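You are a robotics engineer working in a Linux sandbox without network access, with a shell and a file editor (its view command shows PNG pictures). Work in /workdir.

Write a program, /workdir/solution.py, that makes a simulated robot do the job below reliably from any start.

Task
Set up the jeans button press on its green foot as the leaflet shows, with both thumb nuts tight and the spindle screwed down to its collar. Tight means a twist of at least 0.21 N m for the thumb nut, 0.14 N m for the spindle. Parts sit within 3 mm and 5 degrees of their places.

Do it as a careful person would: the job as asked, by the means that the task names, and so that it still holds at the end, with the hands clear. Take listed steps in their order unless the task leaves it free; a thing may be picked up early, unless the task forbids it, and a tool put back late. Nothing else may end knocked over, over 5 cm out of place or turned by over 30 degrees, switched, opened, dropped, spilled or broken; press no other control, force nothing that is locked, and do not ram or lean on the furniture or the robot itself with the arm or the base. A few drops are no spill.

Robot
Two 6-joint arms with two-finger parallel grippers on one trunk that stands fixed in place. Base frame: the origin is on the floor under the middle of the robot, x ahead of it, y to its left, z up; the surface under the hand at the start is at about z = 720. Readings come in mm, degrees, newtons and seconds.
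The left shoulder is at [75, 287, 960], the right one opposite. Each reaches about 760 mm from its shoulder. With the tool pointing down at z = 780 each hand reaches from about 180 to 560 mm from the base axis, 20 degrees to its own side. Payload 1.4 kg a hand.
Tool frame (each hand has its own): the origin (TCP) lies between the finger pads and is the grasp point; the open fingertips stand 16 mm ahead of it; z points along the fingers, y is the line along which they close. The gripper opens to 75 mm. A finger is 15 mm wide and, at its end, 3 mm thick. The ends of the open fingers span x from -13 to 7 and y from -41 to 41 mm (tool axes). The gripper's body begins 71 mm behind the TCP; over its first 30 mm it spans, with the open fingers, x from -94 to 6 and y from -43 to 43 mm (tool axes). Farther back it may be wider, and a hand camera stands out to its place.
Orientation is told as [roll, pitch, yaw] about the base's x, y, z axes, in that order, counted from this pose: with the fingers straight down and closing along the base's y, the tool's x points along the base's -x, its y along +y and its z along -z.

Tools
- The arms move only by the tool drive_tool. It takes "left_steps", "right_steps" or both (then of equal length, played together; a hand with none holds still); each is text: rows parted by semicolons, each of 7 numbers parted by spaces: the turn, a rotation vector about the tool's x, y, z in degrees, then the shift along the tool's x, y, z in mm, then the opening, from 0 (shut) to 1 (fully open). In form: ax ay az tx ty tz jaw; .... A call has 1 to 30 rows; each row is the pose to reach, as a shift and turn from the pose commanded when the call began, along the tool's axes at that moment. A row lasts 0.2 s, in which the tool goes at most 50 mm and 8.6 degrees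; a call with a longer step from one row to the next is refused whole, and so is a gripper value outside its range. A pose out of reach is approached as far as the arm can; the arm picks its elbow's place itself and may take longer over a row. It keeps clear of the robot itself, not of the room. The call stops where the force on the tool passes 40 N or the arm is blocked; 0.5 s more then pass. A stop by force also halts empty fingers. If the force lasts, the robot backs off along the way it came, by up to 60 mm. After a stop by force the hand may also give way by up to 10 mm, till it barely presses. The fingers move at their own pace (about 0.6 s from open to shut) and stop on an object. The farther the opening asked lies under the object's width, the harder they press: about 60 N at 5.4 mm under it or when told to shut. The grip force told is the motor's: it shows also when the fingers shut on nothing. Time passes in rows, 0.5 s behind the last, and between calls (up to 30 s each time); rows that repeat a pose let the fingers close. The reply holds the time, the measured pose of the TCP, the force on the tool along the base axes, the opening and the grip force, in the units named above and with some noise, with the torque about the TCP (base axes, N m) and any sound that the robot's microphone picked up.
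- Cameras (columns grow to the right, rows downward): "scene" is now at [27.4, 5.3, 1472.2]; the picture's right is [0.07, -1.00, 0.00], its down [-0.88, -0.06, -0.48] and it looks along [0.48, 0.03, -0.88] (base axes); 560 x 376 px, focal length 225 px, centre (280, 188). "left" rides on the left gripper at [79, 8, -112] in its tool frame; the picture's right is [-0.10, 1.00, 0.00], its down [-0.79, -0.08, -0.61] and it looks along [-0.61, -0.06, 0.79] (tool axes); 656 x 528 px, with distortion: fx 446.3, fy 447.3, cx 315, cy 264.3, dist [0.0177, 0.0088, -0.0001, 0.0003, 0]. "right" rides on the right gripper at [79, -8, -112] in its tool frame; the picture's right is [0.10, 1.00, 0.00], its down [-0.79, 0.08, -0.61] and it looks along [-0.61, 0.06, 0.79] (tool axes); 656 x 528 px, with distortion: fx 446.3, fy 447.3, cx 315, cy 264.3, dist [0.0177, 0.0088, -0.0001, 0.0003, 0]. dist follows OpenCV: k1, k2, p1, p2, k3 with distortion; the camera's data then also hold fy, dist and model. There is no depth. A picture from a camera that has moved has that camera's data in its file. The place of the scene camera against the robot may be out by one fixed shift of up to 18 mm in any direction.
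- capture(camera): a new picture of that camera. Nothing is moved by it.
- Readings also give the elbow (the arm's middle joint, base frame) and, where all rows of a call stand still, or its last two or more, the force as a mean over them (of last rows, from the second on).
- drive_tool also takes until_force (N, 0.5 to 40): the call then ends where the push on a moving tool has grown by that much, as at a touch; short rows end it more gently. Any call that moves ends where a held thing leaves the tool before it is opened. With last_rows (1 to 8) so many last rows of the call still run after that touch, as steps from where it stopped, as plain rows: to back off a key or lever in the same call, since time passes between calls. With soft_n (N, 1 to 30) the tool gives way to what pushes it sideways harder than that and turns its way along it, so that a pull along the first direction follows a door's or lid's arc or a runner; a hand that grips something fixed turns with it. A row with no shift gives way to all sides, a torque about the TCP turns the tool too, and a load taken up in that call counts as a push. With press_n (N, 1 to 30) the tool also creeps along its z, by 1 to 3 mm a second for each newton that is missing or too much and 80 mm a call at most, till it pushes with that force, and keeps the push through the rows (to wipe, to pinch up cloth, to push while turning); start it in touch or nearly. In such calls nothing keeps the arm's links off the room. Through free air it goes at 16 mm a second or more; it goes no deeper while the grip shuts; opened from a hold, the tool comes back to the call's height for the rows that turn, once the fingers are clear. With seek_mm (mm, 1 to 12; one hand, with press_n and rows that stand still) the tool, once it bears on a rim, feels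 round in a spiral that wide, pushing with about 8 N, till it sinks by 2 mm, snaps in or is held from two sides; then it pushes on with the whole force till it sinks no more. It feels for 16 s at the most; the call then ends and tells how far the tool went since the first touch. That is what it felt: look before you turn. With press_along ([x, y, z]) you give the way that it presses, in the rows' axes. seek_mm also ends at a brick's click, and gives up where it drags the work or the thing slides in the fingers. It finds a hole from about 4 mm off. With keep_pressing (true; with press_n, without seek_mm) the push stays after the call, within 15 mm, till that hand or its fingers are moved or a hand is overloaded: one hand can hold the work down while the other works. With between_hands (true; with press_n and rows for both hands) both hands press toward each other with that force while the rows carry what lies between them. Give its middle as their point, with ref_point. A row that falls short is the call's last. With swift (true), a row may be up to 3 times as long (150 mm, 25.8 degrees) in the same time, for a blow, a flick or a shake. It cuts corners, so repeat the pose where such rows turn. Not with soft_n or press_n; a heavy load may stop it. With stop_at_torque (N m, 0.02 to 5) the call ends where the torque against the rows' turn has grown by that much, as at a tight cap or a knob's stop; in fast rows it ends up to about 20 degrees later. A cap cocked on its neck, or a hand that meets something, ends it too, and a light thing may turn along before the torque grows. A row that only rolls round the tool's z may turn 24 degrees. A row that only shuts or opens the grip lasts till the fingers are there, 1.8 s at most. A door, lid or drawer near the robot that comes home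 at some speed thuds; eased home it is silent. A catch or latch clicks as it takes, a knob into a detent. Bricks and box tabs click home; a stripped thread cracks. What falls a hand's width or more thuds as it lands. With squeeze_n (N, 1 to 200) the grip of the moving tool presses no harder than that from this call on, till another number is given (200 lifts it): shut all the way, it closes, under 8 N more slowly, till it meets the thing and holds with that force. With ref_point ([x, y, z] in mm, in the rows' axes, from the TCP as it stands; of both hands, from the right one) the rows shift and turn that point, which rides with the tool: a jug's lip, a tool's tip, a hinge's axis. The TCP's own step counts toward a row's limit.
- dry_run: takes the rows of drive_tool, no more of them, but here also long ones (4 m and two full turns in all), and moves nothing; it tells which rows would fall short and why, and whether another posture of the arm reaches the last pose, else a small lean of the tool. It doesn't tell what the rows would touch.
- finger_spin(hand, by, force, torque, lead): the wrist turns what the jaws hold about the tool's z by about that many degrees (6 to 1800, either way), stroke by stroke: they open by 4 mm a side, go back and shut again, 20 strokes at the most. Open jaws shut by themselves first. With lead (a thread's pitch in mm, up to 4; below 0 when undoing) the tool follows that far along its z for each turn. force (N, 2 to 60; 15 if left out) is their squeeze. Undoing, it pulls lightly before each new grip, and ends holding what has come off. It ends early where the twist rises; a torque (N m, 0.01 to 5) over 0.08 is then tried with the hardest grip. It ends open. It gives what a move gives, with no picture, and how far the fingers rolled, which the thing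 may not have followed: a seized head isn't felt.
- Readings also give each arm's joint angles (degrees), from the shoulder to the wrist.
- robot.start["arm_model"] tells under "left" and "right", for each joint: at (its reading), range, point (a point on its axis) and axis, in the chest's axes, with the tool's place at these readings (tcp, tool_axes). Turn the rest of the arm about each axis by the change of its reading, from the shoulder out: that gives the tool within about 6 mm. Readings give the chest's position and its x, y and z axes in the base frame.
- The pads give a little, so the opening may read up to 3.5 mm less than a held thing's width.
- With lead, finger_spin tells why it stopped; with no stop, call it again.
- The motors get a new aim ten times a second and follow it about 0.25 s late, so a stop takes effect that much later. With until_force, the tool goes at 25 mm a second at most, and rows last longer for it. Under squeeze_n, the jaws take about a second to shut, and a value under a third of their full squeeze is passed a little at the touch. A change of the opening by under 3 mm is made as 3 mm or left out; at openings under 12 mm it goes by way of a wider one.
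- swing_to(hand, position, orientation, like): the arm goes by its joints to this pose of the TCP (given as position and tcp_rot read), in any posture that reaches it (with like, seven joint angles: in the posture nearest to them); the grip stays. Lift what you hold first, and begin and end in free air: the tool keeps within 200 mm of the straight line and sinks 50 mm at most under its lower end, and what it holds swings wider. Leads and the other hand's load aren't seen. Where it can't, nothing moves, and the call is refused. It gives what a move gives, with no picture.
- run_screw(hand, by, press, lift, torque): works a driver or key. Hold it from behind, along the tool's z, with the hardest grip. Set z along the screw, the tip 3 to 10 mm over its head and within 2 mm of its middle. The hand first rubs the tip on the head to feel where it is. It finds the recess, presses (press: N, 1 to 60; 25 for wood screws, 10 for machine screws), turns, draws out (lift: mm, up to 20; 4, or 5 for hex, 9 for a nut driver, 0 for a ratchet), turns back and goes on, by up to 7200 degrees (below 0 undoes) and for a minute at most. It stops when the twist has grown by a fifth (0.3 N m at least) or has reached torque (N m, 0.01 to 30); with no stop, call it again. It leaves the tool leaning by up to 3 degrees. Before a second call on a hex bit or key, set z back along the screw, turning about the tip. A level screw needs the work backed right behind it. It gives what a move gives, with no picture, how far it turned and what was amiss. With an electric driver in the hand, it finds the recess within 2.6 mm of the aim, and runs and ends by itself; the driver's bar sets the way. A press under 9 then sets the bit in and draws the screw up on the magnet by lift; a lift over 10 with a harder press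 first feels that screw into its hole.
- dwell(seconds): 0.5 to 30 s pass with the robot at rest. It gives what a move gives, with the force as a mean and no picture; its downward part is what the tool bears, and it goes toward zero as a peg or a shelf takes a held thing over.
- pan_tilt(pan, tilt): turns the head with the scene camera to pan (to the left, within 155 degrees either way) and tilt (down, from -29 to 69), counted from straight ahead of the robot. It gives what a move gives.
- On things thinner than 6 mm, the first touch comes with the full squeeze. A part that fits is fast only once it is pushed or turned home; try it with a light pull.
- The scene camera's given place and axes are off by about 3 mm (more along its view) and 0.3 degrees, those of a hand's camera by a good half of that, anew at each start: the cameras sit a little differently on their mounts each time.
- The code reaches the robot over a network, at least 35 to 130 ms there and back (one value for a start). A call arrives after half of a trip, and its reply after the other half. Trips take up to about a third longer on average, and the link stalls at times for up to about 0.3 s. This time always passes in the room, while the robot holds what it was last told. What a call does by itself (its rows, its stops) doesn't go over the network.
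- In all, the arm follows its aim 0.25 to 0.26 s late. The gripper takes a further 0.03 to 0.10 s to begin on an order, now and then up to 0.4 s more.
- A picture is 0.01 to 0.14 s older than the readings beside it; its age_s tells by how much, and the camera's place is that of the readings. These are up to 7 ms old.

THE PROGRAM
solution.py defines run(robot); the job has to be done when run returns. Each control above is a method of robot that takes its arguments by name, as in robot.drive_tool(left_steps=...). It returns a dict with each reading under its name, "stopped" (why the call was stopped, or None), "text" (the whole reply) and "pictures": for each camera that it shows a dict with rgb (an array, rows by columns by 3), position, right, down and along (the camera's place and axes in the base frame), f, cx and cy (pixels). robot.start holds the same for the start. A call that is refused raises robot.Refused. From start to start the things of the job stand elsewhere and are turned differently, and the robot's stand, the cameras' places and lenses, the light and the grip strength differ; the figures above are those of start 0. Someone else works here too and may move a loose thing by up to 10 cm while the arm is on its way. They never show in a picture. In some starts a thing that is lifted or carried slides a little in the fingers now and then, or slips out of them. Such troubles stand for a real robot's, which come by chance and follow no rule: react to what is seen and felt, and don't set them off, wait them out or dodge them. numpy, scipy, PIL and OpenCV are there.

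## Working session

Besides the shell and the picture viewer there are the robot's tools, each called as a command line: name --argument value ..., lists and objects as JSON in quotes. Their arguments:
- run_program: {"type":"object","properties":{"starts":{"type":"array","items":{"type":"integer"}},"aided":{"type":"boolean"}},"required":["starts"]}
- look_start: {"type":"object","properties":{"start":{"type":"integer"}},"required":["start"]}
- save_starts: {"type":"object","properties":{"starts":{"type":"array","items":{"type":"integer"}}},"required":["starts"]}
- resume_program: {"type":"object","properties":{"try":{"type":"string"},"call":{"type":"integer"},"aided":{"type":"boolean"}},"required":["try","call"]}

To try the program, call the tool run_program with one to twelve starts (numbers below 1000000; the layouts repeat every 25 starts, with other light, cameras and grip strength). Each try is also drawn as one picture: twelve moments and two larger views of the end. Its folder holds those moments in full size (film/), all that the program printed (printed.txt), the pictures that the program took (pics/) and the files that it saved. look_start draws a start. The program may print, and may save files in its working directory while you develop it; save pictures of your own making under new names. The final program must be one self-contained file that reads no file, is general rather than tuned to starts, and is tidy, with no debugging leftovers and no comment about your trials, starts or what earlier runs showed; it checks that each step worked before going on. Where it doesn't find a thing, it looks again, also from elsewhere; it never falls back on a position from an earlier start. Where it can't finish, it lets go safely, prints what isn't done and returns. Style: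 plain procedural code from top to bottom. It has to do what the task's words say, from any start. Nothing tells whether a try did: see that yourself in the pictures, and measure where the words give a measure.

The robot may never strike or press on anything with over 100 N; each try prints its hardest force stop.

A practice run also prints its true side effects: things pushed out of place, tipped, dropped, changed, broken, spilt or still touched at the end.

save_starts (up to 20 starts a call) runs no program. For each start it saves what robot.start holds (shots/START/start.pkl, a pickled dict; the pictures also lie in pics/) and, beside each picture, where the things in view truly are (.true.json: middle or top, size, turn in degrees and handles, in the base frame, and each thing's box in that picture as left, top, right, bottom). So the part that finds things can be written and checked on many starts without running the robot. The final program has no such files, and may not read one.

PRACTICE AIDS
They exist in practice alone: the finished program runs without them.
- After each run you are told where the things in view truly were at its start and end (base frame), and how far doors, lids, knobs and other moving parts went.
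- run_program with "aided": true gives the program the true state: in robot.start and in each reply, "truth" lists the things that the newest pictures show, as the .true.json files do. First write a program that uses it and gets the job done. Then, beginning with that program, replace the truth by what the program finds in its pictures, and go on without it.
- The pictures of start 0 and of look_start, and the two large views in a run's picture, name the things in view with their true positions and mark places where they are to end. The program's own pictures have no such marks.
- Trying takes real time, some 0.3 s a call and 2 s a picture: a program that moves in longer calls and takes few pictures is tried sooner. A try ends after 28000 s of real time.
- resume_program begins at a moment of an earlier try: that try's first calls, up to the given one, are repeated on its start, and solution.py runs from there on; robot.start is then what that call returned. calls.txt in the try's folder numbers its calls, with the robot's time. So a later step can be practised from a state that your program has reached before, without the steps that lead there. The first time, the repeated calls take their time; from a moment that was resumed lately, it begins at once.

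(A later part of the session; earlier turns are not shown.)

```bash
cd /workdir; cp -r src src_047; grep -n -v "  foot\|    down\|  press\|   slide\|   lined\|  sunk\|  pushed" runs/047_start0/debug.txt | cut -c1-210 | sed -n 1,150p
```

```text
13:[46 74] survey bridge 0.80 [243.  13.] sleeve 0.91 [531. 154.] sleeve 0.88 [384. 221.] nut 0.93 [ 285. -249.] nut 0.91 [ 361. -261.] block 0.92 [ 418. -140.] rest 0.91 [417. 346.]
14:[46 74] errors [ 1.  -0.8  1.1  2.6  0.9  4.3 -0.8 -0.9  0.4 -0.3  0.1  0.1  0.4 -0.4  0.2  1.6  1.1  1.3  1.  -2.2  0.2 -0.1 -0.1 -0.1 12.9 17.4  0.9  0.3] foot [405.2  54.4 720.3]
15:[47 74] survey bridge 0.80 [243.  13.] sleeve 0.91 [531. 154.] sleeve 0.88 [384. 221.] nut 0.93 [ 285. -249.] nut 0.91 [ 361. -261.] block 0.92 [ 418. -140.] rest 0.91 [417. 346.]
16:[47 74] plan {'name': 'die', 'hand': 'right', 'tilt': 10, 'ease': 0.46, 'seat_yaw': 360.89, 'yaw': 34.0} [28, 3, 0, 0.0, 0.0, 5.0]
17:[51 81]   near 0.89 [(0.88, 366), (0.87, 364)] [ 420.1 -138.7  718.7] [-2.   1.6 -1.3  0.1 -0.2 -0.1]
18:[51 81]   near 0.76 [(0.88, 88), (0.88, 88)] [424.9 -93.8 754.3] [-0.   0.  -0.3  0.   0.   0. ]
19:[54 84]   near 0.91 [(0.85, 216), (0.85, 216)] [ 420.  -137.9  719.4] [-0.7 -0.2  0.7  0.2 -0.1 -0.1]
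20:[54 84]   near 0.8 [(0.35, 35), (0.88, 87)] [424.9 -93.  754.5] [ 0.   0.3 -0.6 -0.   0.   0. ]
22:[58 90]   gripped 26.5 59.9 [-0.1  0.1  0.1  0.3 -0.1  0.2]
23:[61 93]   in hand die 0.9 66 [ 0.1 -0.9  0.2 -0.2  0.3 -0. ] y 0.5
24:[63 101] SPOIL die [561.2 -83.4 720. ] 76.75
25:[64 103]    SOUND right joints allow a turn about the tool's z of: [110.0, -110.0] | heard: thud
26:[65 104] TROUBLE die dropped [([437.0, -98.0, 787.0], -97.0, 0), ([431.0, -143.0, 738.0], -97.0, 0)]
28:[70 115]   seen die 0.18 18 [-0.6 -0.7  4.2  0.3 -0.3  0. ] TRUE []
29:[72 118] survey bridge 0.80 [243.  13.] sleeve 0.91 [530. 154.] sleeve 0.88 [388. 221.] nut 0.93 [ 285. -249.] nut 0.91 [ 361. -261.] block 0.91 [ 420. -138.] rest 0.91 [417. 345.]
30:[76 124]   any die [561.2 -83.4 720. ] [(np.float64(1.55), 89, -2), (np.float64(1.54), 89, -2), (np.float64(1.53), 88, -2), (np.float64(1.51), 88, -2)]
31:[79 132]   any die [551.6 -84.5 731.6] [(np.float64(1.61), 89, -1), (np.float64(1.59), 89, -1), (np.float64(1.57), 89, -1), (np.float64(1.54), 92, -1)]
32:[79 132]   best 3.17 [552.  -86.2 733.1] lean 89.32 low 719.24 TRUE [([567.0, -88.0, 734.0], -60.0, 90), ([431.0, -143.0, 738.0], -97.0, 0)]
33:[79 132] plan {'name': 'die', 'hand': 'right', 'tilt': -70, 'ease': 0.01, 'yaw': 33.92} [28, 3, 0, 0.0, 0.0, 5.0] [286.4 113.5 744.6] [ 1.6  2.9 -9.4]
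34:[82 140]   near 0.91 [(0.83, 103), (0.83, 103)] [557.3 -80.4 731.4] [-1.9 -2.3 -0.9 -1.5 -0.9 -0.1]
35:[85 143]   near 0.93 [(0.68, 82), (0.68, 82)] [556.4 -79.7 731.6] [-1.1  0.2  0.3  5.2 -1.9  0. ]
37:[90 151]   gripped 26.7 59.7 [0.4 0.5 1.  0.2 0.2 0. ]
38:[93 154]   in hand die 0.71 45 [-0.9  0.5 -0.4  0.5 -0.2  0. ] y 0.5
39:[96 159]   in hand die 0.75 47 [-0.  -0.   0.   0.2 -0.1 -0. ] y 0.5
41:[98 163]   set down, lowest 719.69 lean 89.42
42:[103 171] survey bridge 0.81 [243.  13.] sleeve 0.91 [531. 154.] sleeve 0.88 [384. 221.] nut 0.92 [ 285. -249.] nut 0.91 [ 361. -261.] block 0.91 [ 420. -137.] rest 0.92 [417. 346.]
43:[107 177]   any die [288.  117.5 733.5] [(np.float64(1.31), 87, 13), (np.float64(1.31), 87, 13), (np.float64(1.31), 86, 13), (np.float64(1.31), 90, 22)]
44:[110 186]   any die [280.9 133.3 747. ] [(np.float64(1.53), 90, 0), (np.float64(1.52), 90, -1), (np.float64(1.51), 90, 0), (np.float64(1.41), 91, 6)]
45:[110 186]   best 2.82 [289.8 117.7 733.3] lean 90.13 low 719.51 TRUE [([306.0, 121.0, 734.0], -30.0, 90), ([431.0, -143.0, 738.0], -97.0, 0)]
46:[110 186] plan {'name': 'die', 'hand': 'left', 'tilt': 65, 'ease': 0.0, 'yaw': -118.39} [28, 3, 0, 0.0, 0.0, 5.0] [291.3 128.9 750.8] [-1.1 -8.1 -5.8]
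47:[113 194]   near 0.92 [(0.6, 92), (0.6, 93)] [292.5 124.2 734.1] [-0.7  0.2 -0.1  0.5 -0.4 -0. ]
48:[116 199]   near 0.88 [(0.58, 83), (0.57, 81)] [292.  122.1 735.1] [ 0.5  1.1  2.1 -2.9 -0.  -0. ]
50:[119 203]   gripped 26.4 60.2 [-0.4 -1.2  0.9  0.4  0.   0.3]
51:[122 206]   in hand die 0.56 66 [ 0.2  2.  -2.7 -1.8 -0.9  0.2] y 1.4
52:[125 213]   in hand die 0.61 76 [-0.9 -1.3 -0.3 -1.2 -0.1  0. ] y 0.5
54:[127 217]   set down, lowest 718.36 lean 7.18
55:[132 225] survey bridge 0.81 [243.  13.] sleeve 0.91 [531. 154.] sleeve 0.88 [385. 221.] nut 0.92 [ 285. -249.] nut 0.91 [ 361. -261.] block 0.91 [ 419. -138.] rest 0.91 [417. 346.]
56:[136 231]   any die [290.8 123.8 739. ] [(np.float64(1.38), 8, -3), (np.float64(1.35), 32, 13), (np.float64(1.32), 63, 0), (np.float64(1.31), 32, 13)]
57:[139 240]   any die [296.1 123.7 737.6] [(np.float64(1.19), 4, 23), (np.float64(1.14), 176, 11), (np.float64(1.13), 90, 0), (np.float64(1.13), 88, 0)]
58:[139 240]   best 2.5 [296.1 123.7 737.6] lean 7.74 low 716.88 TRUE [([310.0, 121.0, 733.0], -44.0, 0), ([431.0, -143.0, 738.0], -97.0, 0)]
59:[139 240] plan {'name': 'die', 'hand': 'left', 'tilt': 20, 'ease': 0.76, 'seat_yaw': 360.89, 'yaw': 320.32} [28, 3, 0, 0.0, 0.0, 5.0]
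60:[142 250]   near 0.91 [(0.53, 63), (0.55, 64)] [294.2 127.2 733.8] [-1.2  2.8 -0.6  5.2  2.1  0.1]
61:[145 254]   near 0.91 [(0.71, 80), (0.83, 90)] [295.7 123.  733.7] [ 1.4 -4.1  0.9 -9.7 -7.4  0.1]
63:[150 262]   gripped 26.7 60.4 [-0.5 -0.1 -0.2  0.2  0.   0.2]
64:[153 264]   in hand die 0.82 67 [-0.1  0.3 -1.2 -1.3 -0.8 -0. ] y 0.3
65:[156 269]   in hand die 0.88 73 [ 0.  -0.  -0.1 -0.1 -0.  -0. ] y 0.3
68:[160 274]   in hand die 0.84 70 [ 0.  -0.  -0.  -0.1  0.   0. ] y 0.3
73:[167 283]   in hand die 0.78 64 [-0.1  0.1  0.2 -0.2 -0.2 -0. ] y 0.3
77:[172 288]   seen die 0.95 94 [ 0.5  0.5  0.5 -0.9  0.   0. ] TRUE [([417.0, 50.0, 742.0], -4.0, 0)]
78:[172 288] FITTED die 1
79:[174 291] survey bridge 0.80 [242.  14.] sleeve 0.91 [530. 154.] sleeve 0.88 [384. 221.] nut 0.93 [ 285. -249.] nut 0.92 [ 361. -261.] block 0.91 [ 420. -138.] rest 0.92 [417. 346.]
80:[174 291] plan {'name': 'sleeve', 'hand': 'left', 'tilt': 30, 'ease': 0.87, 'seat_yaw': 320.89, 'yaw': 340.0} [26, 23, 0, 0.0, 0.0, 5.0]
81:[178 299]   near 0.89 [(0.91, 134), (0.91, 134)] [527.9 155.7 719.6] [-2.6  1.9 -0.4 -0.  -0.1 -0. ]
82:[181 303]   near 0.93 [(0.77, 115), (0.77, 114)] [526.5 155.1 719. ] [-1.3 -0.6 -0.6 -0.1 -0.2 -0.1]
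84:[185 310]   gripped 25.3 13.6 [ 0.7 -0.3  0.  -0.5 -0.1  0.3]
85:[188 313]   in hand sleeve 0.81 90 [ 0.4  0.  -1.  -0.1 -0.5 -0. ] y 0.0
86:[188 313] NO SPOIL
87:[191 317]   in hand sleeve 0.8 89 [ 0.1 -0.  -0.1  0.  -0.  -0. ] y 0.0
90:[195 322]   in hand sleeve 0.79 88 [ 0. -0. -0.  0. -0. -0.] y 0.0
94:[199 327]   in hand sleeve 0.79 88 [-0.   0.1  0.   0.1 -0.1 -0. ] y 0.1
99:[206 335]   in hand sleeve 0.81 90 [-0.  0.  0.  0. -0. -0.] y 0.1
103:[210 340]   in hand sleeve 0.78 87 [ 0.1 -0.1 -0.  -0.1 -0.1 -0. ] y 0.1
107:[213 344]   ways [13.   6.6  1.3  6.9 13.   7.4  2.6  7.4]
109:[217 349]   in hand sleeve 0.8 89 [ 0.1 -0.   0.  -0.  -0.1 -0. ] y 0.1
118:[236 377]   in hand sleeve 0.56 60 [0.2 0.2 0.2 0.2 0.2 0. ] y 0.3
122:[241 382]   seen sleeve 0.68 101 [-0.5 -0.5 -0.4  1.3 -0.5  0. ] TRUE [([418.0, -2.0, 760.0], 4.0, 0)]
123:[241 382] FITTED sleeve 0
124:[243 386] survey bridge 0.81 [243.  13.] sleeve 0.88 [385. 221.] nut 0.93 [ 285. -249.] nut 0.92 [ 361. -261.] block 0.91 [ 419. -137.] rest 0.91 [417. 346.]
125:[243 386] plan {'name': 'sleeve', 'hand': 'left', 'tilt': 25, 'ease': 0.87, 'seat_yaw': 330.89, 'yaw': 350.0} [26, 23, 0, 0.0, 0.0, 5.0]
126:[247 393]   near 0.9 [(0.91, 135), (0.91, 135)] [381.7 220.6 720. ] [-2.9 -0.2  0.   0.  -0.1 -0. ]
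127:[250 397]   near 0.92 [(0.81, 120), (0.81, 120)] [380.6 220.2 719.3] [-1.  -0.3 -0.8  0.1 -0.2 -0.1]
129:[254 404]   gripped 25.2 15.2 [ 1.3 -0.7  1.9 -0.1 -0.3 -0. ]
130:[257 406]   in hand sleeve 0.81 86 [ 0.2 -0.3 -0.7  0.1 -0.5 -0. ] y 0.4
131:[260 410]   in hand sleeve 0.78 83 [ 0.1 -0.  -0.   0.1 -0.1 -0. ] y 0.4
134:[263 413]   in hand sleeve 0.8 85 [-0.   0.   0.   0.1 -0.1 -0. ] y 0.4
139:[269 420]   in hand sleeve 0.8 85 [ 0. -0. -0.  0. -0. -0.] y 0.4
144:[287 442]   in hand sleeve 0.54 57 [-1.1  0.3  1.  -0.   0.9 -0. ] y 0.5
148:[292 447]   seen sleeve 0.56 83 [-0.4 -0.2 -0.6  1.  -0.5  0. ] TRUE [([417.0, 102.0, 760.0], -83.0, 0)]
149:[292 447] FITTED sleeve 0
150:[294 450] survey bridge 0.81 [243.  13.] nut 0.93 [ 285. -249.] nut 0.91 [ 361. -261.] block 0.91 [ 419. -138.] rest 0.92 [417. 346.]
151:[294 450] plan {'name': 'plate', 'hand': 'left', 'tilt': 10, 'ease': 0.77, 'seat_yaw': 270.89, 'yaw': 282.0} [32, 0, 180, 0.0, 0.0, 5.0]
152:[298 458]   near 0.62 [(0.66, 265), (0.66, 267)] [413.4 347.3 719.1] [ 1.9  2.9 -0.9  0.1 -0.2 -0.9]
153:[298 458]   near 0.58 [(0.2, 43), (0.81, 175)] [413.4 346.8 740.2] [-0.5  0.1 -0.9 -0.  -0.1 -0.1]
154:[302 469]   near 0.84 [(0.65, 196), (0.56, 168)] [412.4 349.4 720.7] [ 2.3  0.5  1.6  0.  -0.1  0.4]
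155:[302 469]   near 0.77 [(0.44, 77), (0.63, 97)] [412.8 347.9 741.7] [-1.4 -0.  -1.   0.   0.  -0.2]
157:[305 474]   gripped 31.8 60.6 [ 1.   0.3  1.1 -0.  -0.1  0. ]
158:[308 476]   in hand plate 0.79 126 [ 1.3  0.6 -1.  -0.3 -0.6  0.4] y 0.3
159:[312 486]   in hand plate 0.84 138 [ 2.2  0.1 -3.4  0.6 -0.8 -0.2] y 0.4
160:[316 494]   offered 0.65 187 [-3.  -2.5  4.1 -0.8 -0.1  0.1]
161:[319 498]   offered 0.67 193 [ 0.7  0.3  0.8 -0.5  0.4  0.1]
162:[320 500]   reached [-0.7  1.4  0.6 -0.1 -0.1 -0.2]
163:[328 513]   in hand plate 0.62 155 [-0.3  1.1  0.2 -0.1  0.6  0. ] y 0.5
164:[331 520]   in hand plate 0.68 170 [-0.4 -0.  -0.3  0.3 -0.   0.1] y 0.5
166:[334 525]   set down, lowest 718.71 lean 179.3
167:[338 533] TROUBLE plate laid at 180 [([538.0, -157.0, 766.0], -145.0, 179), ([430.0, 341.0, 731.0], -79.0, 0)]
169:[342 537]   seen plate 0.28 58 [-0.2  1.4 59.4 -0.3  0.4 -0.1] TRUE []
170:[344 541] survey bridge 0.80 [243.  13.] nut 0.93 [ 285. -249.] nut 0.92 [ 361. -261.] block 0.92 [ 420. -138.] rest 0.96 [414. 346.]
171:[348 547]   any plate [ 523.8 -150.6  725.9] [(np.float64(1.42), 178, -9), (np.float64(1.41), 180, -4), (np.float64(1.31), 5, -4), (np.float64(1.3), 177, 3)]
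172:[351 557]   any plate [ 531.7 -148.8  720.1] [(np.float64(1.66), 179, -1), (np.float64(1.66), 179, -1), (np.float64(1.65), 178, 0), (np.float64(1.59), 5, -6)]
173:[351 557]   best 3.04 [ 530.1 -149.2  723. ] lean 179.51 low 715.54 TRUE [([539.0, -157.0, 733.0], -146.0, 180), ([430.0, 341.0, 731.0], -79.0, 0)]
174:[351 557] plan {'name': 'plate', 'hand': 'right', 'tilt': 15, 'ease': 0.34, 'yaw': 35.1} [32, 2, 180, 45, 180, 95.0]
175:[354 566]   near 0.81 [(0.51, 166), (0.73, 237)] [ 529.2 -150.1  732.1] [-1.2  0.2  2.4 -1.6 -1.1 -0.5]
176:[357 570]   near 0.85 [(0.35, 115), (0.71, 204)] [ 527.6 -149.2  732.2] [-0.8 -1.6 -0.1  1.6  0.5  0.7]
178:[360 575]   gripped 31.8 60.4 [ 0.6 -0.3 -1.4 -0.4 -0.1  0.2]
179:[363 577]   in hand plate 0.63 157 [-0.8  0.2 -0.1 -0.1  0.1  0.9] y 0.1
180:[367 587]   in hand plate 0.6 147 [-0.1  0.1 -0.1 -0.6 -0.2 -0. ] y -0.0
181:[371 595]   offered 0.96 149 [-0.3  3.  -2.6  0.6 -0.1 -0.3]
182:[374 599]   offered 0.87 172 [ 0.5  0.1  0.3  0.2 -0.3  0. ]
183:[375 601]   reached [-1.4 -2.1  0.5 -0.1 -0.4  0.1]
184:[383 614]   in hand plate 0.77 129 [-0.1  2.3 -1.7  0.3 -0.3  0.7] y 0.3
185:[386 622]   in hand plate 0.81 134 [-0.3  0.1  0.3 -0.3  0.1 -0.2] y 0.5
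188:[390 627]   in hand plate 0.83 133 [-0.1  0.   0.1 -0.1  0.   0. ] y 0.5
193:[397 635]   in hand plate 0.84 122 [-0.1 -0.1  0.1 -0.3 -0.  -0. ] y 0.4
197:[399 638]   ways [13. 13.]
199:[403 643]   in hand plate 0.87 125 [-0.  -0.  -0.1 -0.1  0.2  0. ] y 0.4
208:[416 664]   in hand plate 0.82 107 [-0.2 -0.   0.3  0.2  0.2 -0. ] y 0.4
212:[420 669]   in hand plate 0.79 92 [ 0.   0.1  0.   0.  -0.1  0.1] y 0.4
216:[425 673]   seen plate 0.8 107 [ 0.4  0.4 -0.3  0.3  0.6 -0.3] TRUE [([417.0, 50.0, 779.0], 90.0, 0)]
217:[425 673] FITTED plate 1
218:[427 679] survey bridge 0.80 [242.  13.] nut 0.93 [ 285. -249.] nut 0.91 [ 361. -261.] block 0.91 [ 419. -138.] rest 0.96 [414. 346.]
219:[427 679] plan {'name': 'bridge', 'hand': 'left', 'tilt': 10, 'ease': 0.52, 'seat_yaw': 270.89, 'yaw': 288.0} [32, 4, 180, 0.0, 0.0, 5.0]
220:[431 686]   near 0.84 [(0.83, 260), (0.82, 258)] [246.2  10.1 722.1] [-4.2 -2.7  2.1  0.  -0.   0.8]
221:[434 689]   near 0.87 [(0.81, 194), (0.82, 195)] [244.7   9.8 722.1] [ 0.2  1.6 -0.   0.   0.1  0.1]
223:[438 695]   gripped 32.0 60.1 [ 0.8  1.1  0.4 -0.1 -0.2  0.2]
224:[441 698]   in hand bridge 0.67 142 [ 1.3 -1.4 -1.6  0.4  0.   0.1] y 0.2
225:[444 704]   in hand bridge 0.82 168 [-0.  -0.3 -4.2 -1.1  0.8 -0.2] y 0.5
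226:[448 709]   offered 0.66 192 [ 2.3  1.5  0.8  0.9 -0.   0.4]
227:[451 712]   offered 0.88 142 [ 0.2  0.4 -0.2 -0.1 -0.   0.2]
228:[452 714]   reached [-0.8  0.6 -0.6 -0.3 -0.4 -0.1]
229:[460 725]   in hand bridge 0.95 60 [-0.1  0.3 -0.5  0.3 -0.2  0.1] y -8.9
230:[463 730]   in hand bridge 0.98 64 [-0.2 -0.3  0.  -0.2 -0.  -0.1] y -8.8
232:[466 735]   set down, lowest 718.8 lean 89.65
233:[470 742] TROUBLE bridge laid at 90 [([535.0, -94.0, 766.0], -140.0, 90)]
235:[474 747]   seen bridge 0.03 8 [-0.   0.1 -0.2 -0.1 -0.1 -0.1] TRUE []
236:[476 750] survey bridge 0.77 [534. -92.] nut 0.93 [ 285. -249.] nut 0.91 [ 361. -261.] block 0.91 [ 420. -137.] rest 0.96 [414. 346.]
237:[480 757]   any bridge [525.5 -90.3 735.4] [(np.float64(1.36), 95, -1), (np.float64(1.35), 94, -1), (np.float64(1.35), 96, 3), (np.float64(1.34), 96, 3)]
238:[483 765]   any bridge [527.2 -91.5 737.2] [(np.float64(1.8), 90, -1), (np.float64(1.8), 90, -1), (np.float64(1.8), 90, 0), (np.float64(1.8), 90, 0)]
239:[483 765]   best 3.16 [527.2 -91.5 737.2] lean 94.72 low 719.1 TRUE [([536.0, -94.0, 736.0], -140.0, 90)]
240:[483 765] plan {'name': 'bridge', 'hand': 'right', 'tilt': 15, 'ease': 0.34, 'yaw': 40.94} [18, 11, 180, 45, 90, 50.0]
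241:[486 774]   near 0.88 [(0.95, 268), (0.95, 270)] [534.4 -97.4 735.6] [-1.7 -3.2  0.2 -4.2  0.4 -0.9]
242:[489 777]   near 0.9 [(0.95, 152), (0.95, 152)] [532.3 -97.7 736.4] [ 1.7  0.7  1.2 -0.4 -0.2  0.3]
244:[494 785]   gripped 17.9 60.1 [-0.5 -0.1 -1.  -0.4 -0.3  0.3]
245:[497 788]   in hand bridge 1.0 70 [ 0.7 -0.5 -0.1 -0.1 -0.5 -0.2] y -9.1
246:[500 794]   in hand bridge 0.99 68 [ 0.5  0.1 -0.   0.3 -0.  -0.1] y -9.2
247:[504 800]   offered 0.8 206 [-0.5 -0.4 -0.3 -0.1  0.1 -0.5]
248:[507 803]   offered 0.74 217 [-1.1 -0.6 -0.7 -0.3  0.2  0.1]
249:[508 805]   reached [ 0.1 -0.2  0.6 -0.2 -0.3 -0.1]
250:[516 816]   in hand bridge 0.69 153 [ 0.8 -0.7 -0.1 -0.5 -0.3 -0. ] y 0.5
251:[519 821]   in hand bridge 0.67 144 [ 1.4  0.  -3.3 -0.   0.3 -0. ] y 0.5
254:[523 827]   in hand bridge 0.72 150 [ 0.4 -0.   0.1  0.1  0.1  0. ] y 0.5
```

```bash
cd /workdir; for s in 21 22 4; do echo == $s; grep -v "  foot\|    down\|  press\|   slide\|   lined\|  sunk\|  pushed\|survey" runs/047_start$s/debug.txt | cut -c1-230 | sed -n 6,22p; done
```

```text
== 21
[54 82]   near 0.83 [(0.2, 20), (0.84, 84)] [495.2 -87.2 752.7] [ 0.   0.1 -0.2  0.   0.   0.1]
[57 86]   gripped 26.7 53.0 [ 0.8 -0.1  0.5  0.1  0.2  0.1]
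[60 89]   in hand die 0.89 71 [-1.3 -0.9 -0.1  0.2  0.2 -0. ] y 1.5
[62 97] SPOIL die [341.3 143.2 720. ] 61.69
[63 98]    SOUND right joints allow a turn about the tool's z of: [120.0, -110.0] | heard: thud
[64 99] TROUBLE die dropped [([500.0, -77.0, 785.0], -76.0, 1), ([510.0, -121.0, 738.0], -75.0, 0)]
[69 110]   seen die 0.14 14 [-0.2 -0.8  3.7  0.4 -0.2  0. ] TRUE []
[75 118]   any die [341.3 143.2 720. ] [(np.float64(0.75), 36, 12), (np.float64(0.74), 36, 0), (np.float64(0.73), 36, 0), (np.float64(0.72), 35, 24)]
[80 129]   any die [498.2 -84.3 756. ] [(np.float64(0.78), 63, 24), (np.float64(0.78), 61, 23), (np.float64(0.77), 90, 24), (np.float64(0.76), 65, 24)]
[85 140]   any die [373.9  69.4 735. ] [(np.float64(0.83), 62, 11), (np.float64(0.76), 65, 13), (np.float64(0.75), 87, 24), (np.float64(0.75), 61, -1)]
[88 147]   any die [451.6 301.9 735. ] [(np.float64(1.02), 64, 12), (np.float64(0.89), 64, 0), (np.float64(0.89), 68, 13), (np.float64(0.88), 64, 12)]
[91 153]   any die [393.7 393.  735. ] [(np.float64(0.84), 32, 24), (np.float64(0.83), 92, 13), (np.float64(0.82), 1, 0), (np.float64(0.82), 1, 12)]
[96 165]   any die [190.9 -90.4 735. ] [(np.float64(1.52), 179, 0), (np.float64(1.4), 30, 1), (np.float64(1.38), 178, 10), (np.float64(1.37), 4, -2)]
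[99 172]   any die [206.6 -93.8 726.8] [(np.float64(1.41), 179, 0), (np.float64(1.32), 64, 11), (np.float64(1.31), 70, 1), (np.float64(1.31), 178, 10)]
[99 172]   best 2.93 [207.  -95.8 726.5] lean 179.49 low 719.87 TRUE [([212.0, -90.0, 733.0], -18.0, 180), ([510.0, -121.0, 738.0], -75.0, 0)]
[99 172] plan {'name': 'die', 'hand': 'left', 'tilt': 150, 'ease': 0.0, 'yaw': 30.01} [28, 3, 0, 0.0, 0.0, 5.0] [284.    7.9 740.6] [ 4.6 -6.  -6.5]
[104 190]   near 0.84 [(0.78, 123), (0.78, 123)] [208.  -97.  735.4] [ 0.9  1.2 -1.9 -0.5  0.   0. ]
== 22
[54 81]   near 0.79 [(0.23, 23), (0.87, 87)] [ 442.8 -137.2  753.1] [ 0.2 -0.  -0.3  0.   0.   0. ]
[60 90]   gripped 26.6 50.4 [-0.1 -1.2  1.1  0.6 -0.2  0.3]
[63 93]   in hand die 0.84 62 [ 1.2 -0.4 -0.3  0.   0.2 -0. ] y 1.1
[65 100] SPOIL die [ 400.1 -113.9  720. ] 63.95
[66 102]    SOUND right joints allow a turn about the tool's z of: [90.0, -110.0] | heard: thud, thud
[67 103] TROUBLE die dropped [([454.0, -129.0, 786.0], -128.0, 0), ([426.0, -165.0, 738.0], -128.0, 0)]
[72 113]   seen die 0.18 18 [0.4 0.2 6.2 0.1 0.  0. ] TRUE []
[78 121]   any die [ 400.1 -113.9  720. ] [(np.float64(0.62), 90, 12), (np.float64(0.62), 89, 0), (np.float64(0.62), 66, 24), (np.float64(0.61), 90, 0)]
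[81 127]   any die [ 453.  -137.5  756. ] [(np.float64(0.79), 177, -1), (np.float64(0.77), 91, 0), (np.float64(0.76), 91, 12), (np.float64(0.76), 72, 0)]
[84 133]   any die [ 430.3 -222.7  735. ] [(np.float64(0.92), 27, 0), (np.float64(0.92), 3, 12), (np.float64(0.91), 3, 0), (np.float64(0.85), 4, 24)]
[87 141]   any die [186.4 -24.5 735. ] [(np.float64(0.79), 90, 12), (np.float64(0.78), 90, 24), (np.float64(0.76), 90, 0), (np.float64(0.72), 90, 24)]
[92 152]   any die [386.  178.5 735. ] [(np.float64(0.89), 74, 0), (np.float64(0.89), 1, 0), (np.float64(0.87), 66, 12), (np.float64(0.87), 29, 0)]
[97 162]   any die [ 475.1 -113.9  720. ] [(np.float64(0.77), 93, 23), (np.float64(0.77), 90, 0), (np.float64(0.75), 91, 24), (np.float64(0.75), 91, 12)]
[100 168]   any die [437.6 -48.9 720. ] [(np.float64(0.92), 31, 12), (np.float64(0.9), 32, 0), (np.float64(0.87), 59, 23), (np.float64(0.84), 64, 12)]
[103 174]   any die [362.6 -48.9 720. ] [(np.float64(0.7), 6, 23), (np.float64(0.69), 67, 25), (np.float64(0.69), 67, 12), (np.float64(0.6), 1, 12)]
[106 180]   any die [ 325.1 -113.9  720. ] [(np.float64(0.69), 67, 12), (np.float64(0.68), 61, 23), (np.float64(0.66), 67, 0), (np.float64(0.66), 61, 12)]
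[109 186]   any die [ 362.6 -178.8  720. ] [(np.float64(0.94), 64, 0), (np.float64(0.89), 30, 12), (np.float64(0.87), 27, 12), (np.float64(0.83), 26, 0)]
== 4
[54 85]   near 0.82 [(0.89, 89), (0.89, 89)] [450.7 -37.3 758.3] [ 0.1  0.  -0.1  0.  -0.1 -0. ]
[59 93]   gripped 26.7 54.1 [ 0.9  0.5  0.1 -0.1  0.1  0.1]
[62 96]   in hand die 0.94 73 [-0.4  0.3  0.1  0.3 -0.6  0. ] y -0.1
[64 104] SPOIL die [ 345.  -117.7  720. ] 65.22
[65 106]    SOUND left joints allow a turn about the tool's z of: [90.0, -90.0] | heard: thud, thud, thud
[66 107] TROUBLE die dropped [([448.0, -44.0, 787.0], -81.0, 1), ([453.0, -87.0, 738.0], -81.0, 0)]
[69 113]   seen die 0.14 14 [-0.3 -0.8  4.   0.3 -0.1  0. ] TRUE []
[75 122]   any die [ 345.  -117.7  720. ] [(np.float64(0.55), 30, 12), (np.float64(0.54), 1, 0), (np.float64(0.54), 1, 12), (np.float64(0.53), 65, 12)]
[78 129]   any die [439.7 -32.7 756. ] [(np.float64(0.79), 61, 23), (np.float64(0.78), 83, 0), (np.float64(0.76), 83, 12), (np.float64(0.74), 91, 0)]
[81 136]   any die [227.  -59.4 735. ] [(np.float64(1.13), 44, -1), (np.float64(1.11), 44, -1), (np.float64(1.01), 45, 11), (np.float64(0.95), 70, 12)]
[87 153]   any die [213.9   7.9 738.8] [(np.float64(0.99), 89, 0), (np.float64(0.77), 90, 12), (np.float64(0.76), 95, -1), (np.float64(0.67), 90, 24)]
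[87 153]   best 1.65 [198.   31.7 733.6] lean 88.88 low 719.67 TRUE [([453.0, -87.0, 738.0], -81.0, 0)]
[93 169]   any die [ 491.2 -129.   735. ] [(np.float64(0.9), 30, 0), (np.float64(0.9), 29, 12), (np.float64(0.88), 30, 12), (np.float64(0.86), 30, 0)]
[98 180]   any die [416.8 193.7 735. ] [(np.float64(0.74), 91, 1), (np.float64(0.72), 30, 24), (np.float64(0.72), 29, 12), (np.float64(0.69), 92, 11)]
[101 186]   any die [486.4 253.2 735. ] [(np.float64(0.99), 88, 24), (np.float64(0.98), 28, 24), (np.float64(0.97), 28, 25), (np.float64(0.96), 69, 24)]
[104 192]   any die [514.2 267.4 735. ] [(np.float64(1.06), 58, 23), (np.float64(1.03), 61, 12), (np.float64(1.03), 87, 24), (np.float64(1.03), 87, 24)]
[107 201]   any die [486.1 309.6 759.7] [(np.float64(0.84), 87, 12), (np.float64(0.83), 87, 25), (np.float64(0.83), 69, 12), (np.float64(0.82), 31, 0)]
```

```bash
cd /workdir; f() { grep -v "  foot\|    down\|  press\|   slide\|   lined\|  sunk\|  pushed\|survey" runs/047_start$1/debug.txt | sed 's/np.float64//g' | cut -c1-200; }; f 21 | sed -n 21,36p; echo == 22; f 22 | grep -B3 -A3 "best\|TROUBLE" | sed -n 8,40p; echo == 20; f 20 | grep -A40 "plan {'name': 'bridge" | head -60
```

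```text
[99 172] plan {'name': 'die', 'hand': 'left', 'tilt': 150, 'ease': 0.0, 'yaw': 30.01} [28, 3, 0, 0.0, 0.0, 5.0] [284.    7.9 740.6] [ 4.6 -6.  -6.5]
[104 190]   near 0.84 [(0.78, 123), (0.78, 123)] [208.  -97.  735.4] [ 0.9  1.2 -1.9 -0.5  0.   0. ]
[107 196]   near 0.63 [(0.14, 13), (0.06, 7)] [191.3 -92.9 735.8] [-16.7  -4.1  -0.3   0.7  -1.1  -0. ]
[107 196] TROUBLE die it is not where it was seen [([212.0, -90.0, 733.0], -18.0, 180), ([510.0, -121.0, 738.0], -75.0, 0)]
[110 202]   seen die 0.19 19 [-0.4 -0.7  3.9  0.4 -0.2 -0. ] TRUE []
[116 211]   any die [207.9 -97.1 728.6] [((1.48), 175, 10), ((1.48), 79, -3), ((1.47), 79, -3), ((1.44), 179, 0)]
[119 218]   any die [ 206.7 -101.1  737.3] [((1.49), 179, -1), ((1.39), 175, 10), ((1.37), 174, 22), ((1.34), 5, -1)]
[119 218]   best 2.93 [206.7 -95.5 726.1] lean 179.36 low 719.43 TRUE [([212.0, -90.0, 733.0], -18.0, 180), ([510.0, -121.0, 738.0], -75.0, 0)]
[119 218] plan {'name': 'die', 'hand': 'right', 'tilt': 150, 'ease': 0.0, 'yaw': 389.99} [28, 3, 0, 0.0, 0.0, 5.0] [288.7  -9.8 740.6] [ 1.   7.5 -6.5]
[122 230]   near 0.85 [(0.8, 125), (0.8, 125)] [207.6 -94.4 734.9] [ 0.8 -1.1 -1.3  0.7  0.6  0. ]
[125 234]   near 0.86 [(0.24, 34), (0.19, 31)] [209.8 -96.3 735.3] [ 2.2  1.9 -0.4  1.9 -1.   0. ]
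[125 234] TROUBLE die it is not where it was seen [([212.0, -90.0, 733.0], -18.0, 180), ([510.0, -121.0, 738.0], -75.0, 0)]
[130 243]   seen die 0.17 17 [ 0.2  0.4  6.1 -0.   0.   0. ] TRUE []
[136 252]   any die [207.6 -94.4 728. ] [((1.51), 176, 10), ((1.47), 178, 0), ((1.45), 81, -3), ((1.44), 33, 1)]
[139 259]   any die [ 206.6 -101.   737.2] [((1.45), 180, 0), ((1.34), 173, 21), ((1.33), 31, 1), ((1.32), 178, 10)]
[139 259]   best 2.92 [206.7 -96.1 726.4] lean 179.8 low 719.84 TRUE [([212.0, -90.0, 733.0], -18.0, 180), ([510.0, -121.0, 738.0], -75.0, 0)]
== 22
--
[164 293]   any die [488.9 138.8 735. ] [((0.87), 57, 11), ((0.82), 62, 0), ((0.76), 89, 0), ((0.75), 66, 0)]
[167 302]   any die [201.7 168.  735. ] [((1.12), 90, 24), ((1.11), 90, 0), ((0.99), 100, -2), ((0.96), 68, 24)]
[170 308]   any die [187.5 216.6 758. ] [((1.12), 65, 24), ((1.0), 64, 24), ((0.98), 87, 24), ((0.97), 29, 1)]
[170 308]   best 2.14 [154.2 191.  759.4] lean 64.52 low 743.74 TRUE [([426.0, -165.0, 738.0], -128.0, 0)]
[170 308] TROUBLE die no hand can take it to its place [([426.0, -165.0, 738.0], -128.0, 0)]
[173 318]   seen die 0.18 18 [ 0.8  0.8  7.4 -0.2  0.2  0. ] TRUE []
[180 328]   any die [ 400.1 -113.9  720. ] [((0.62), 89, 0), ((0.62), 90, 0), ((0.61), 3, 24), ((0.61), 90, 0)]
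[183 334]   any die [ 453.2 -137.2  756. ] [((0.84), 61, 11), ((0.82), 61, -1), ((0.77), 93, 23), ((0.76), 90, 12)]
--
[274 507]   any die [486.  139.4 735. ] [((0.82), 61, 11), ((0.81), 65, 0), ((0.78), 67, 1), ((0.73), 66, 0)]
[277 515]   any die [201.6 161.5 735. ] [((1.07), 65, 24), ((1.07), 65, 0), ((1.02), 67, 24), ((0.99), 66, 12)]
[283 532]   any die [154.1 172.4 759.1] [((0.47), 67, 0), ((0.47), 179, 12), ((0.46), 65, -1), ((0.46), 179, 24)]
[283 532]   best 1.42 [154.1 172.4 759.1] lean 64.98 low 743.6 TRUE [([426.0, -165.0, 738.0], -128.0, 0)]
[289 548]   any die [405.3 242.2 735. ] [((0.94), 32, 24), ((0.91), 7, 11), ((0.91), 87, 13), ((0.9), 91, 11)]
[295 558]   any die [553.  17. 735.] [((0.59), 65, 23), ((0.55), 4, 11), ((0.54), 3, 23), ((0.53), 4, -1)]
[298 563]   any die [540.9  72.  735. ] [((0.73), 100, 21), ((0.73), 96, 10), ((0.71), 92, -1), ((0.67), 94, -1)]
--
[338 643]   any die [ 237.5 -443.7  735. ] [((0.99), 65, 1), ((0.97), 68, 24), ((0.96), 70, 11), ((0.92), 67, 24)]
[344 656]   any die [ 729.5 -158.2  735. ] [((0.99), 92, 28), ((0.98), 61, 28), ((0.98), 34, 23), ((0.98), 25, 13)]
[347 662]   any die [ 788.4 -148.   735. ] [((0.91), 69, 12), ((0.9), 69, 24), ((0.89), 25, 0), ((0.88), 29, 23)]
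[347 662] TROUBLE die it is nowhere to be seen [([426.0, -165.0, 738.0], -128.0, 0)]
[352 672]   seen die 0.19 19 [ 0.8  0.8  7.6 -0.2  0.2  0. ] TRUE []
[359 682]   any die [ 400.1 -113.9  720. ] [((0.63), 2, 24), ((0.62), 30, 24), ((0.62), 30, 24), ((0.62), 65, 24)]
[362 687]   any die [ 447.9 -135.6  756. ] [((0.82), 63, 0), ((0.76), 178, 12), ((0.75), 178, -1), ((0.74), 25, 0)]
--
[368 699]   any die [ 338.1 -389.3  735. ] [((0.88), 71, 0), ((0.88), 65, 0), ((0.86), 29, 0), ((0.86), 89, -1)]
[373 708]   any die [385.9 178.1 735. ] [((1.13), 60, -1), ((0.9), 65, -1), ((0.88), 66, -1), ((0.87), 1, 0)]
[376 716]   any die [395.7 219.8 736. ] [((0.89), 67, 24), ((0.83), 34, 11), ((0.82), 29, 0), ((0.81), 69, 0)]
[376 716]   best 1.75 [395.7 219.8 736. ] lean 59.52 low 719.16 TRUE [([426.0, -165.0, 738.0], -128.0, 0)]
[381 728]   any die [ 475.1 -113.9  720. ] [((0.77), 93, 23), ((0.76), 92, 11), ((0.75), 88, 0), ((0.75), 91, 24)]
[384 734]   any die [437.6 -48.9 720. ] [((0.91), 59, 24), ((0.88), 30, 0), ((0.85), 59, 23), ((0.85), 62, 24)]
[387 739]   any die [362.6 -48.9 720. ] [((0.7), 68, 13), ((0.69), 5, 23), ((0.62), 90, 24), ((0.61), 29, 24)]
== 20
[267 355] plan {'name': 'bridge', 'hand': 'left', 'tilt': 35, 'ease': 0.69, 'seat_yaw': 271.21, 'yaw': 18.0} [32, 4, 180, 0.0, 0.0, 5.0]
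[271 361]   near 0.89 [(0.86, 268), (0.85, 267)] [423.1 261.1 718. ] [-4.4 -1.2 -2.   0.   0.2 -0.3]
[274 365]   near 0.9 [(0.75, 178), (0.74, 176)] [422.  260.5 717.5] [-1.2 -0.2 -0.5  0.1 -0.   0.3]
[279 372]   gripped 31.8 54.7 [-0.3 -0.4  1.2 -0.3 -0.3 -0.3]
[282 374]   in hand bridge 0.62 154 [ 1.1 -0.9 -0.2  0.3 -0.   0.2] y -0.6
[283 378]    SOUND left joints allow a turn about the tool's z of: [160.0, -70.0] | heard: thud | stopped in row 15 (left hand): the held thing left the tool; the commanded pose is now the measured on
[283 378]   STOP stopped in row 15 (left hand): the held thing left the tool; the commanded pose is now the measured one left joints allow a turn about the tool's z of: [160.0, -70.0] | heard: thud | 
[285 383] TROUBLE bridge the left hand was stopped: stopped in row 15 (left hand): the held thing left the tool; the commanded pose is now the measured one [([431.0, 256.0, 754.0], -163.0, 0)]
[291 391]   seen bridge 0.03 9 [ 0.3 -0.2 -0.7  0.1 -0.   0.2] TRUE []
[297 400]   any bridge [440.3 254.9 720. ] [((0.1), 176, 24), ((0.0), 90, 24), ((0.0), 0, 24), ((0.0), 0, 0)]
[300 408]   any bridge [268.3 289.8 735. ] [((0.82), 91, 11), ((0.82), 89, -3), ((0.81), 90, 24), ((0.78), 91, 22)]
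[303 415]   any bridge [362. 413. 735.] [((1.77), 1, -1), ((1.76), 1, -1), ((1.76), 1, -1), ((1.76), 1, 0)]
[306 420]   any bridge [364.1 415.1 728.1] [((1.78), 1, -1), ((1.78), 1, -1), ((1.78), 1, -1), ((1.76), 1, 0)]
[306 420]   best 3.55 [364.1 415.1 728.1] lean 0.68 low 718.69 TRUE [([373.0, 412.0, 733.0], -176.0, 0)]
[306 420] plan {'name': 'bridge', 'hand': 'left', 'tilt': 15, 'ease': 0.0, 'yaw': 35.2} [28, 19, 0, 0.0, 0.0, 5.0] [437.9 270.2 755.3] [ 2.6 -0.2 -9.7]
[309 427]   near 0.93 [(0.9, 310), (0.9, 310)] [363.5 416.9 718.9] [-0.4  1.8 -1.1  0.1  0.2  0.1]
[312 432]   near 0.93 [(0.79, 207), (0.8, 209)] [361.9 416.2 717.5] [-1.7 -0.5 -1.4  0.1  0.3 -0.1]
[315 436]   gripped 27.2 54.7 [-3.1 -0.7 -1.9  0.5 -0.6  0.2]
[316 438]   STOP stopped in row 3 (left hand): the held thing left the tool; the commanded pose is now the measured one left joints allow a turn about the tool's z of: [130.0, -110.0] | stopped in row
[316 438] TROUBLE bridge the left hand was stopped: stopped in row 3 (left hand): the held thing left the tool; the commanded pose is now the measured one [([373.0, 412.0, 733.0], -176.0, 0)]
[324 448]   seen bridge 0.03 8 [-0.1 -0.   0.7  0.   0.1  0. ] TRUE []
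[330 458]   any bridge [375.2 420.1 720. ] [((1.77), 1, -1), ((1.77), 1, -1), ((1.77), 1, -1), ((1.75), 1, 0)]
[333 464]   any bridge [367.4 433.  728.4] [((1.78), 1, -1), ((1.78), 1, -1), ((1.78), 1, 0), ((1.78), 1, 0)]
[333 464]   best 3.55 [366.  434.4 728.2] lean 0.79 low 718.65 TRUE [([377.0, 429.0, 733.0], -177.0, 0)]
[333 464] plan {'name': 'bridge', 'hand': 'left', 'tilt': 25, 'ease': 0.0, 'yaw': 75.12} [28, 19, 0, 0.0, 0.0, 5.0] [436.6 270.3 754.9] [ 4.2 -0.3 -9.1]
[336 471]   near 0.94 [(0.86, 297), (0.86, 297)] [366.6 434.4 718.9] [ 0.6 -0.1 -1.1  0.1  0.2 -0.2]
[339 475]   near 0.95 [(0.78, 237), (0.78, 237)] [364.6 433.7 717.4] [-2.1 -0.5 -1.6  0.5  0.4 -0.1]
[342 479]   gripped 26.4 55.2 [-2.8 -2.5 -1.8  0.9 -0.  -0.7]
[345 482] TROUBLE bridge it is not in the fingers [([383.0, 430.0, 733.0], 179.0, 0)]
[346 482]   STOP stopped in row 1 (left hand): the held thing left the tool; the commanded pose is now the measured one left joints allow a turn about the tool's z of: [180.0, -60.0] | stopped in row 
[353 493]   seen bridge 0.03 10 [-0.1  0.   0.3  0.   0.  -0. ] TRUE []
[359 504]   any bridge [378.3 432.7 720. ] [((1.79), 1, -1), ((1.79), 1, -1), ((1.79), 1, -1), ((1.78), 1, 0)]
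[362 509]   any bridge [373.1 434.1 728.3] [((1.8), 1, 0), ((1.8), 1, -2), ((1.8), 1, -1), ((1.8), 1, -2)]
[362 509]   best 3.59 [372.7 433.8 728. ] lean 0.8 low 718.48 TRUE [([383.0, 430.0, 733.0], 179.0, 0)]
[362 509] plan {'name': 'bridge', 'hand': 'left', 'tilt': 25, 'ease': 0.0, 'yaw': 70.66} [28, 19, 0, 0.0, 0.0, 5.0] [436.6 270.3 754.9] [ 4.2 -0.3 -9.1]
[365 516]   near 0.94 [(0.89, 306), (0.89, 306)] [372.3 435.4 718.6] [ 0.3 -1.5 -1.4 -0.2 -0.1 -0.1]
[368 520]   near 0.95 [(0.77, 233), (0.77, 233)] [370.6 435.3 717.7] [ 1.7  0.1 -1.  -0.4 -0.5  0.2]
[371 525]   gripped 26.4 54.5 [-2.5 -1.1 -1.   0.1 -0.7 -0.4]
[374 527]   in hand bridge 0.78 229 [-2.2 -0.7 -0.3 -0.6 -0.3 -1.9] y -0.5
[377 533]   in hand bridge 0.79 231 [-0.   0.   0.   0.3  0.  -0. ] y -0.5
[379 536]   set down, lowest 716.28 lean 1.43
[388 548]   any bridge [433.1 269.7 726.4] [((1.77), 1, -3), ((1.76), 1, -3), ((1.76), 1, -3), ((1.76), 2, -1)]
[391 557]   any bridge [438.2 271.4 726.7] [((1.65), 1, -2), ((1.65), 1, -2), ((1.65), 1, -2), ((1.64), 1, -2)]
[391 557]   best 3.42 [438.2 271.4 726.7] lean 0.58 low 717.06 TRUE [([444.0, 267.0, 733.0], 102.0, 0)]
[391 557] plan {'name': 'bridge', 'hand': 'left', 'tilt': 45, 'ease': 0.49, 'seat_yaw': 271.21, 'yaw': 282.91} [32, 4, 180, 0.0, 0.0, 5.0]
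[394 564]   near 0.86 [(0.8, 280), (0.8, 280)] [438.6 272.  717.9] [ 0.5 -0.6 -2.1  0.1 -0.2 -0.2]
[397 569]   near 0.9 [(0.76, 185), (0.76, 187)] [439.2 270.2 716.5] [-1.9 -0.2 -1.4  0.  -0.   0.3]
[402 576] TROUBLE bridge the fingers did not get round it [([444.0, 267.0, 733.0], 102.0, 0)]
[405 583]   seen bridge 0.02 5 [ 0.1 -0.  -0.4 -0.  -0.1  0. ] TRUE []
[405 583] plan {'name': 'bridge', 'hand': 'left', 'tilt': 35, 'ease': 0.44, 'seat_yaw': 271.21, 'yaw': 282.96} [32, 4, 180, 0.0, 0.0, 5.0]
[408 589]   near 0.84 [(0.79, 278), (0.79, 278)] [438.6 272.8 718.1] [ 2.7 -0.   1.6 -0.1  0.  -0.1]
[411 592]   near 0.89 [(0.8, 190), (0.8, 191)] [438.9 272.3 717.1] [-0.6 -0.2 -1.1  0.   0.2  0.1]
[415 598]   gripped 31.8 55.3 [ 0.7 -0.7  0.3  0.   0.2 -0.2]
[418 600]   in hand bridge 0.65 163 [-1.3  1.2  0.1 -0.7  0.2  0. ] y -0.4
[421 604]   in hand bridge 0.62 156 [ 0.3  0.   0.2  0.1 -0.2  0. ] y -0.4
[425 609]   in hand bridge 0.59 148 [-0.3  0.2 -3.   0.4  0.1  0.1] y -0.6
[429 614]   in hand bridge 0.6 151 [-0.  -0.  -0.1 -0.1  0.   0. ] y -0.5
[431 617]   ways [13.  0.]
[435 621]   in hand bridge 0.64 163 [ 0.1  0.  -0.1  0.  -0.  -0. ] y -0.6
[448 642]   in hand bridge 0.57 129 [-0.1 -0.   0.2  0.   0.5  0. ] y -0.5
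```

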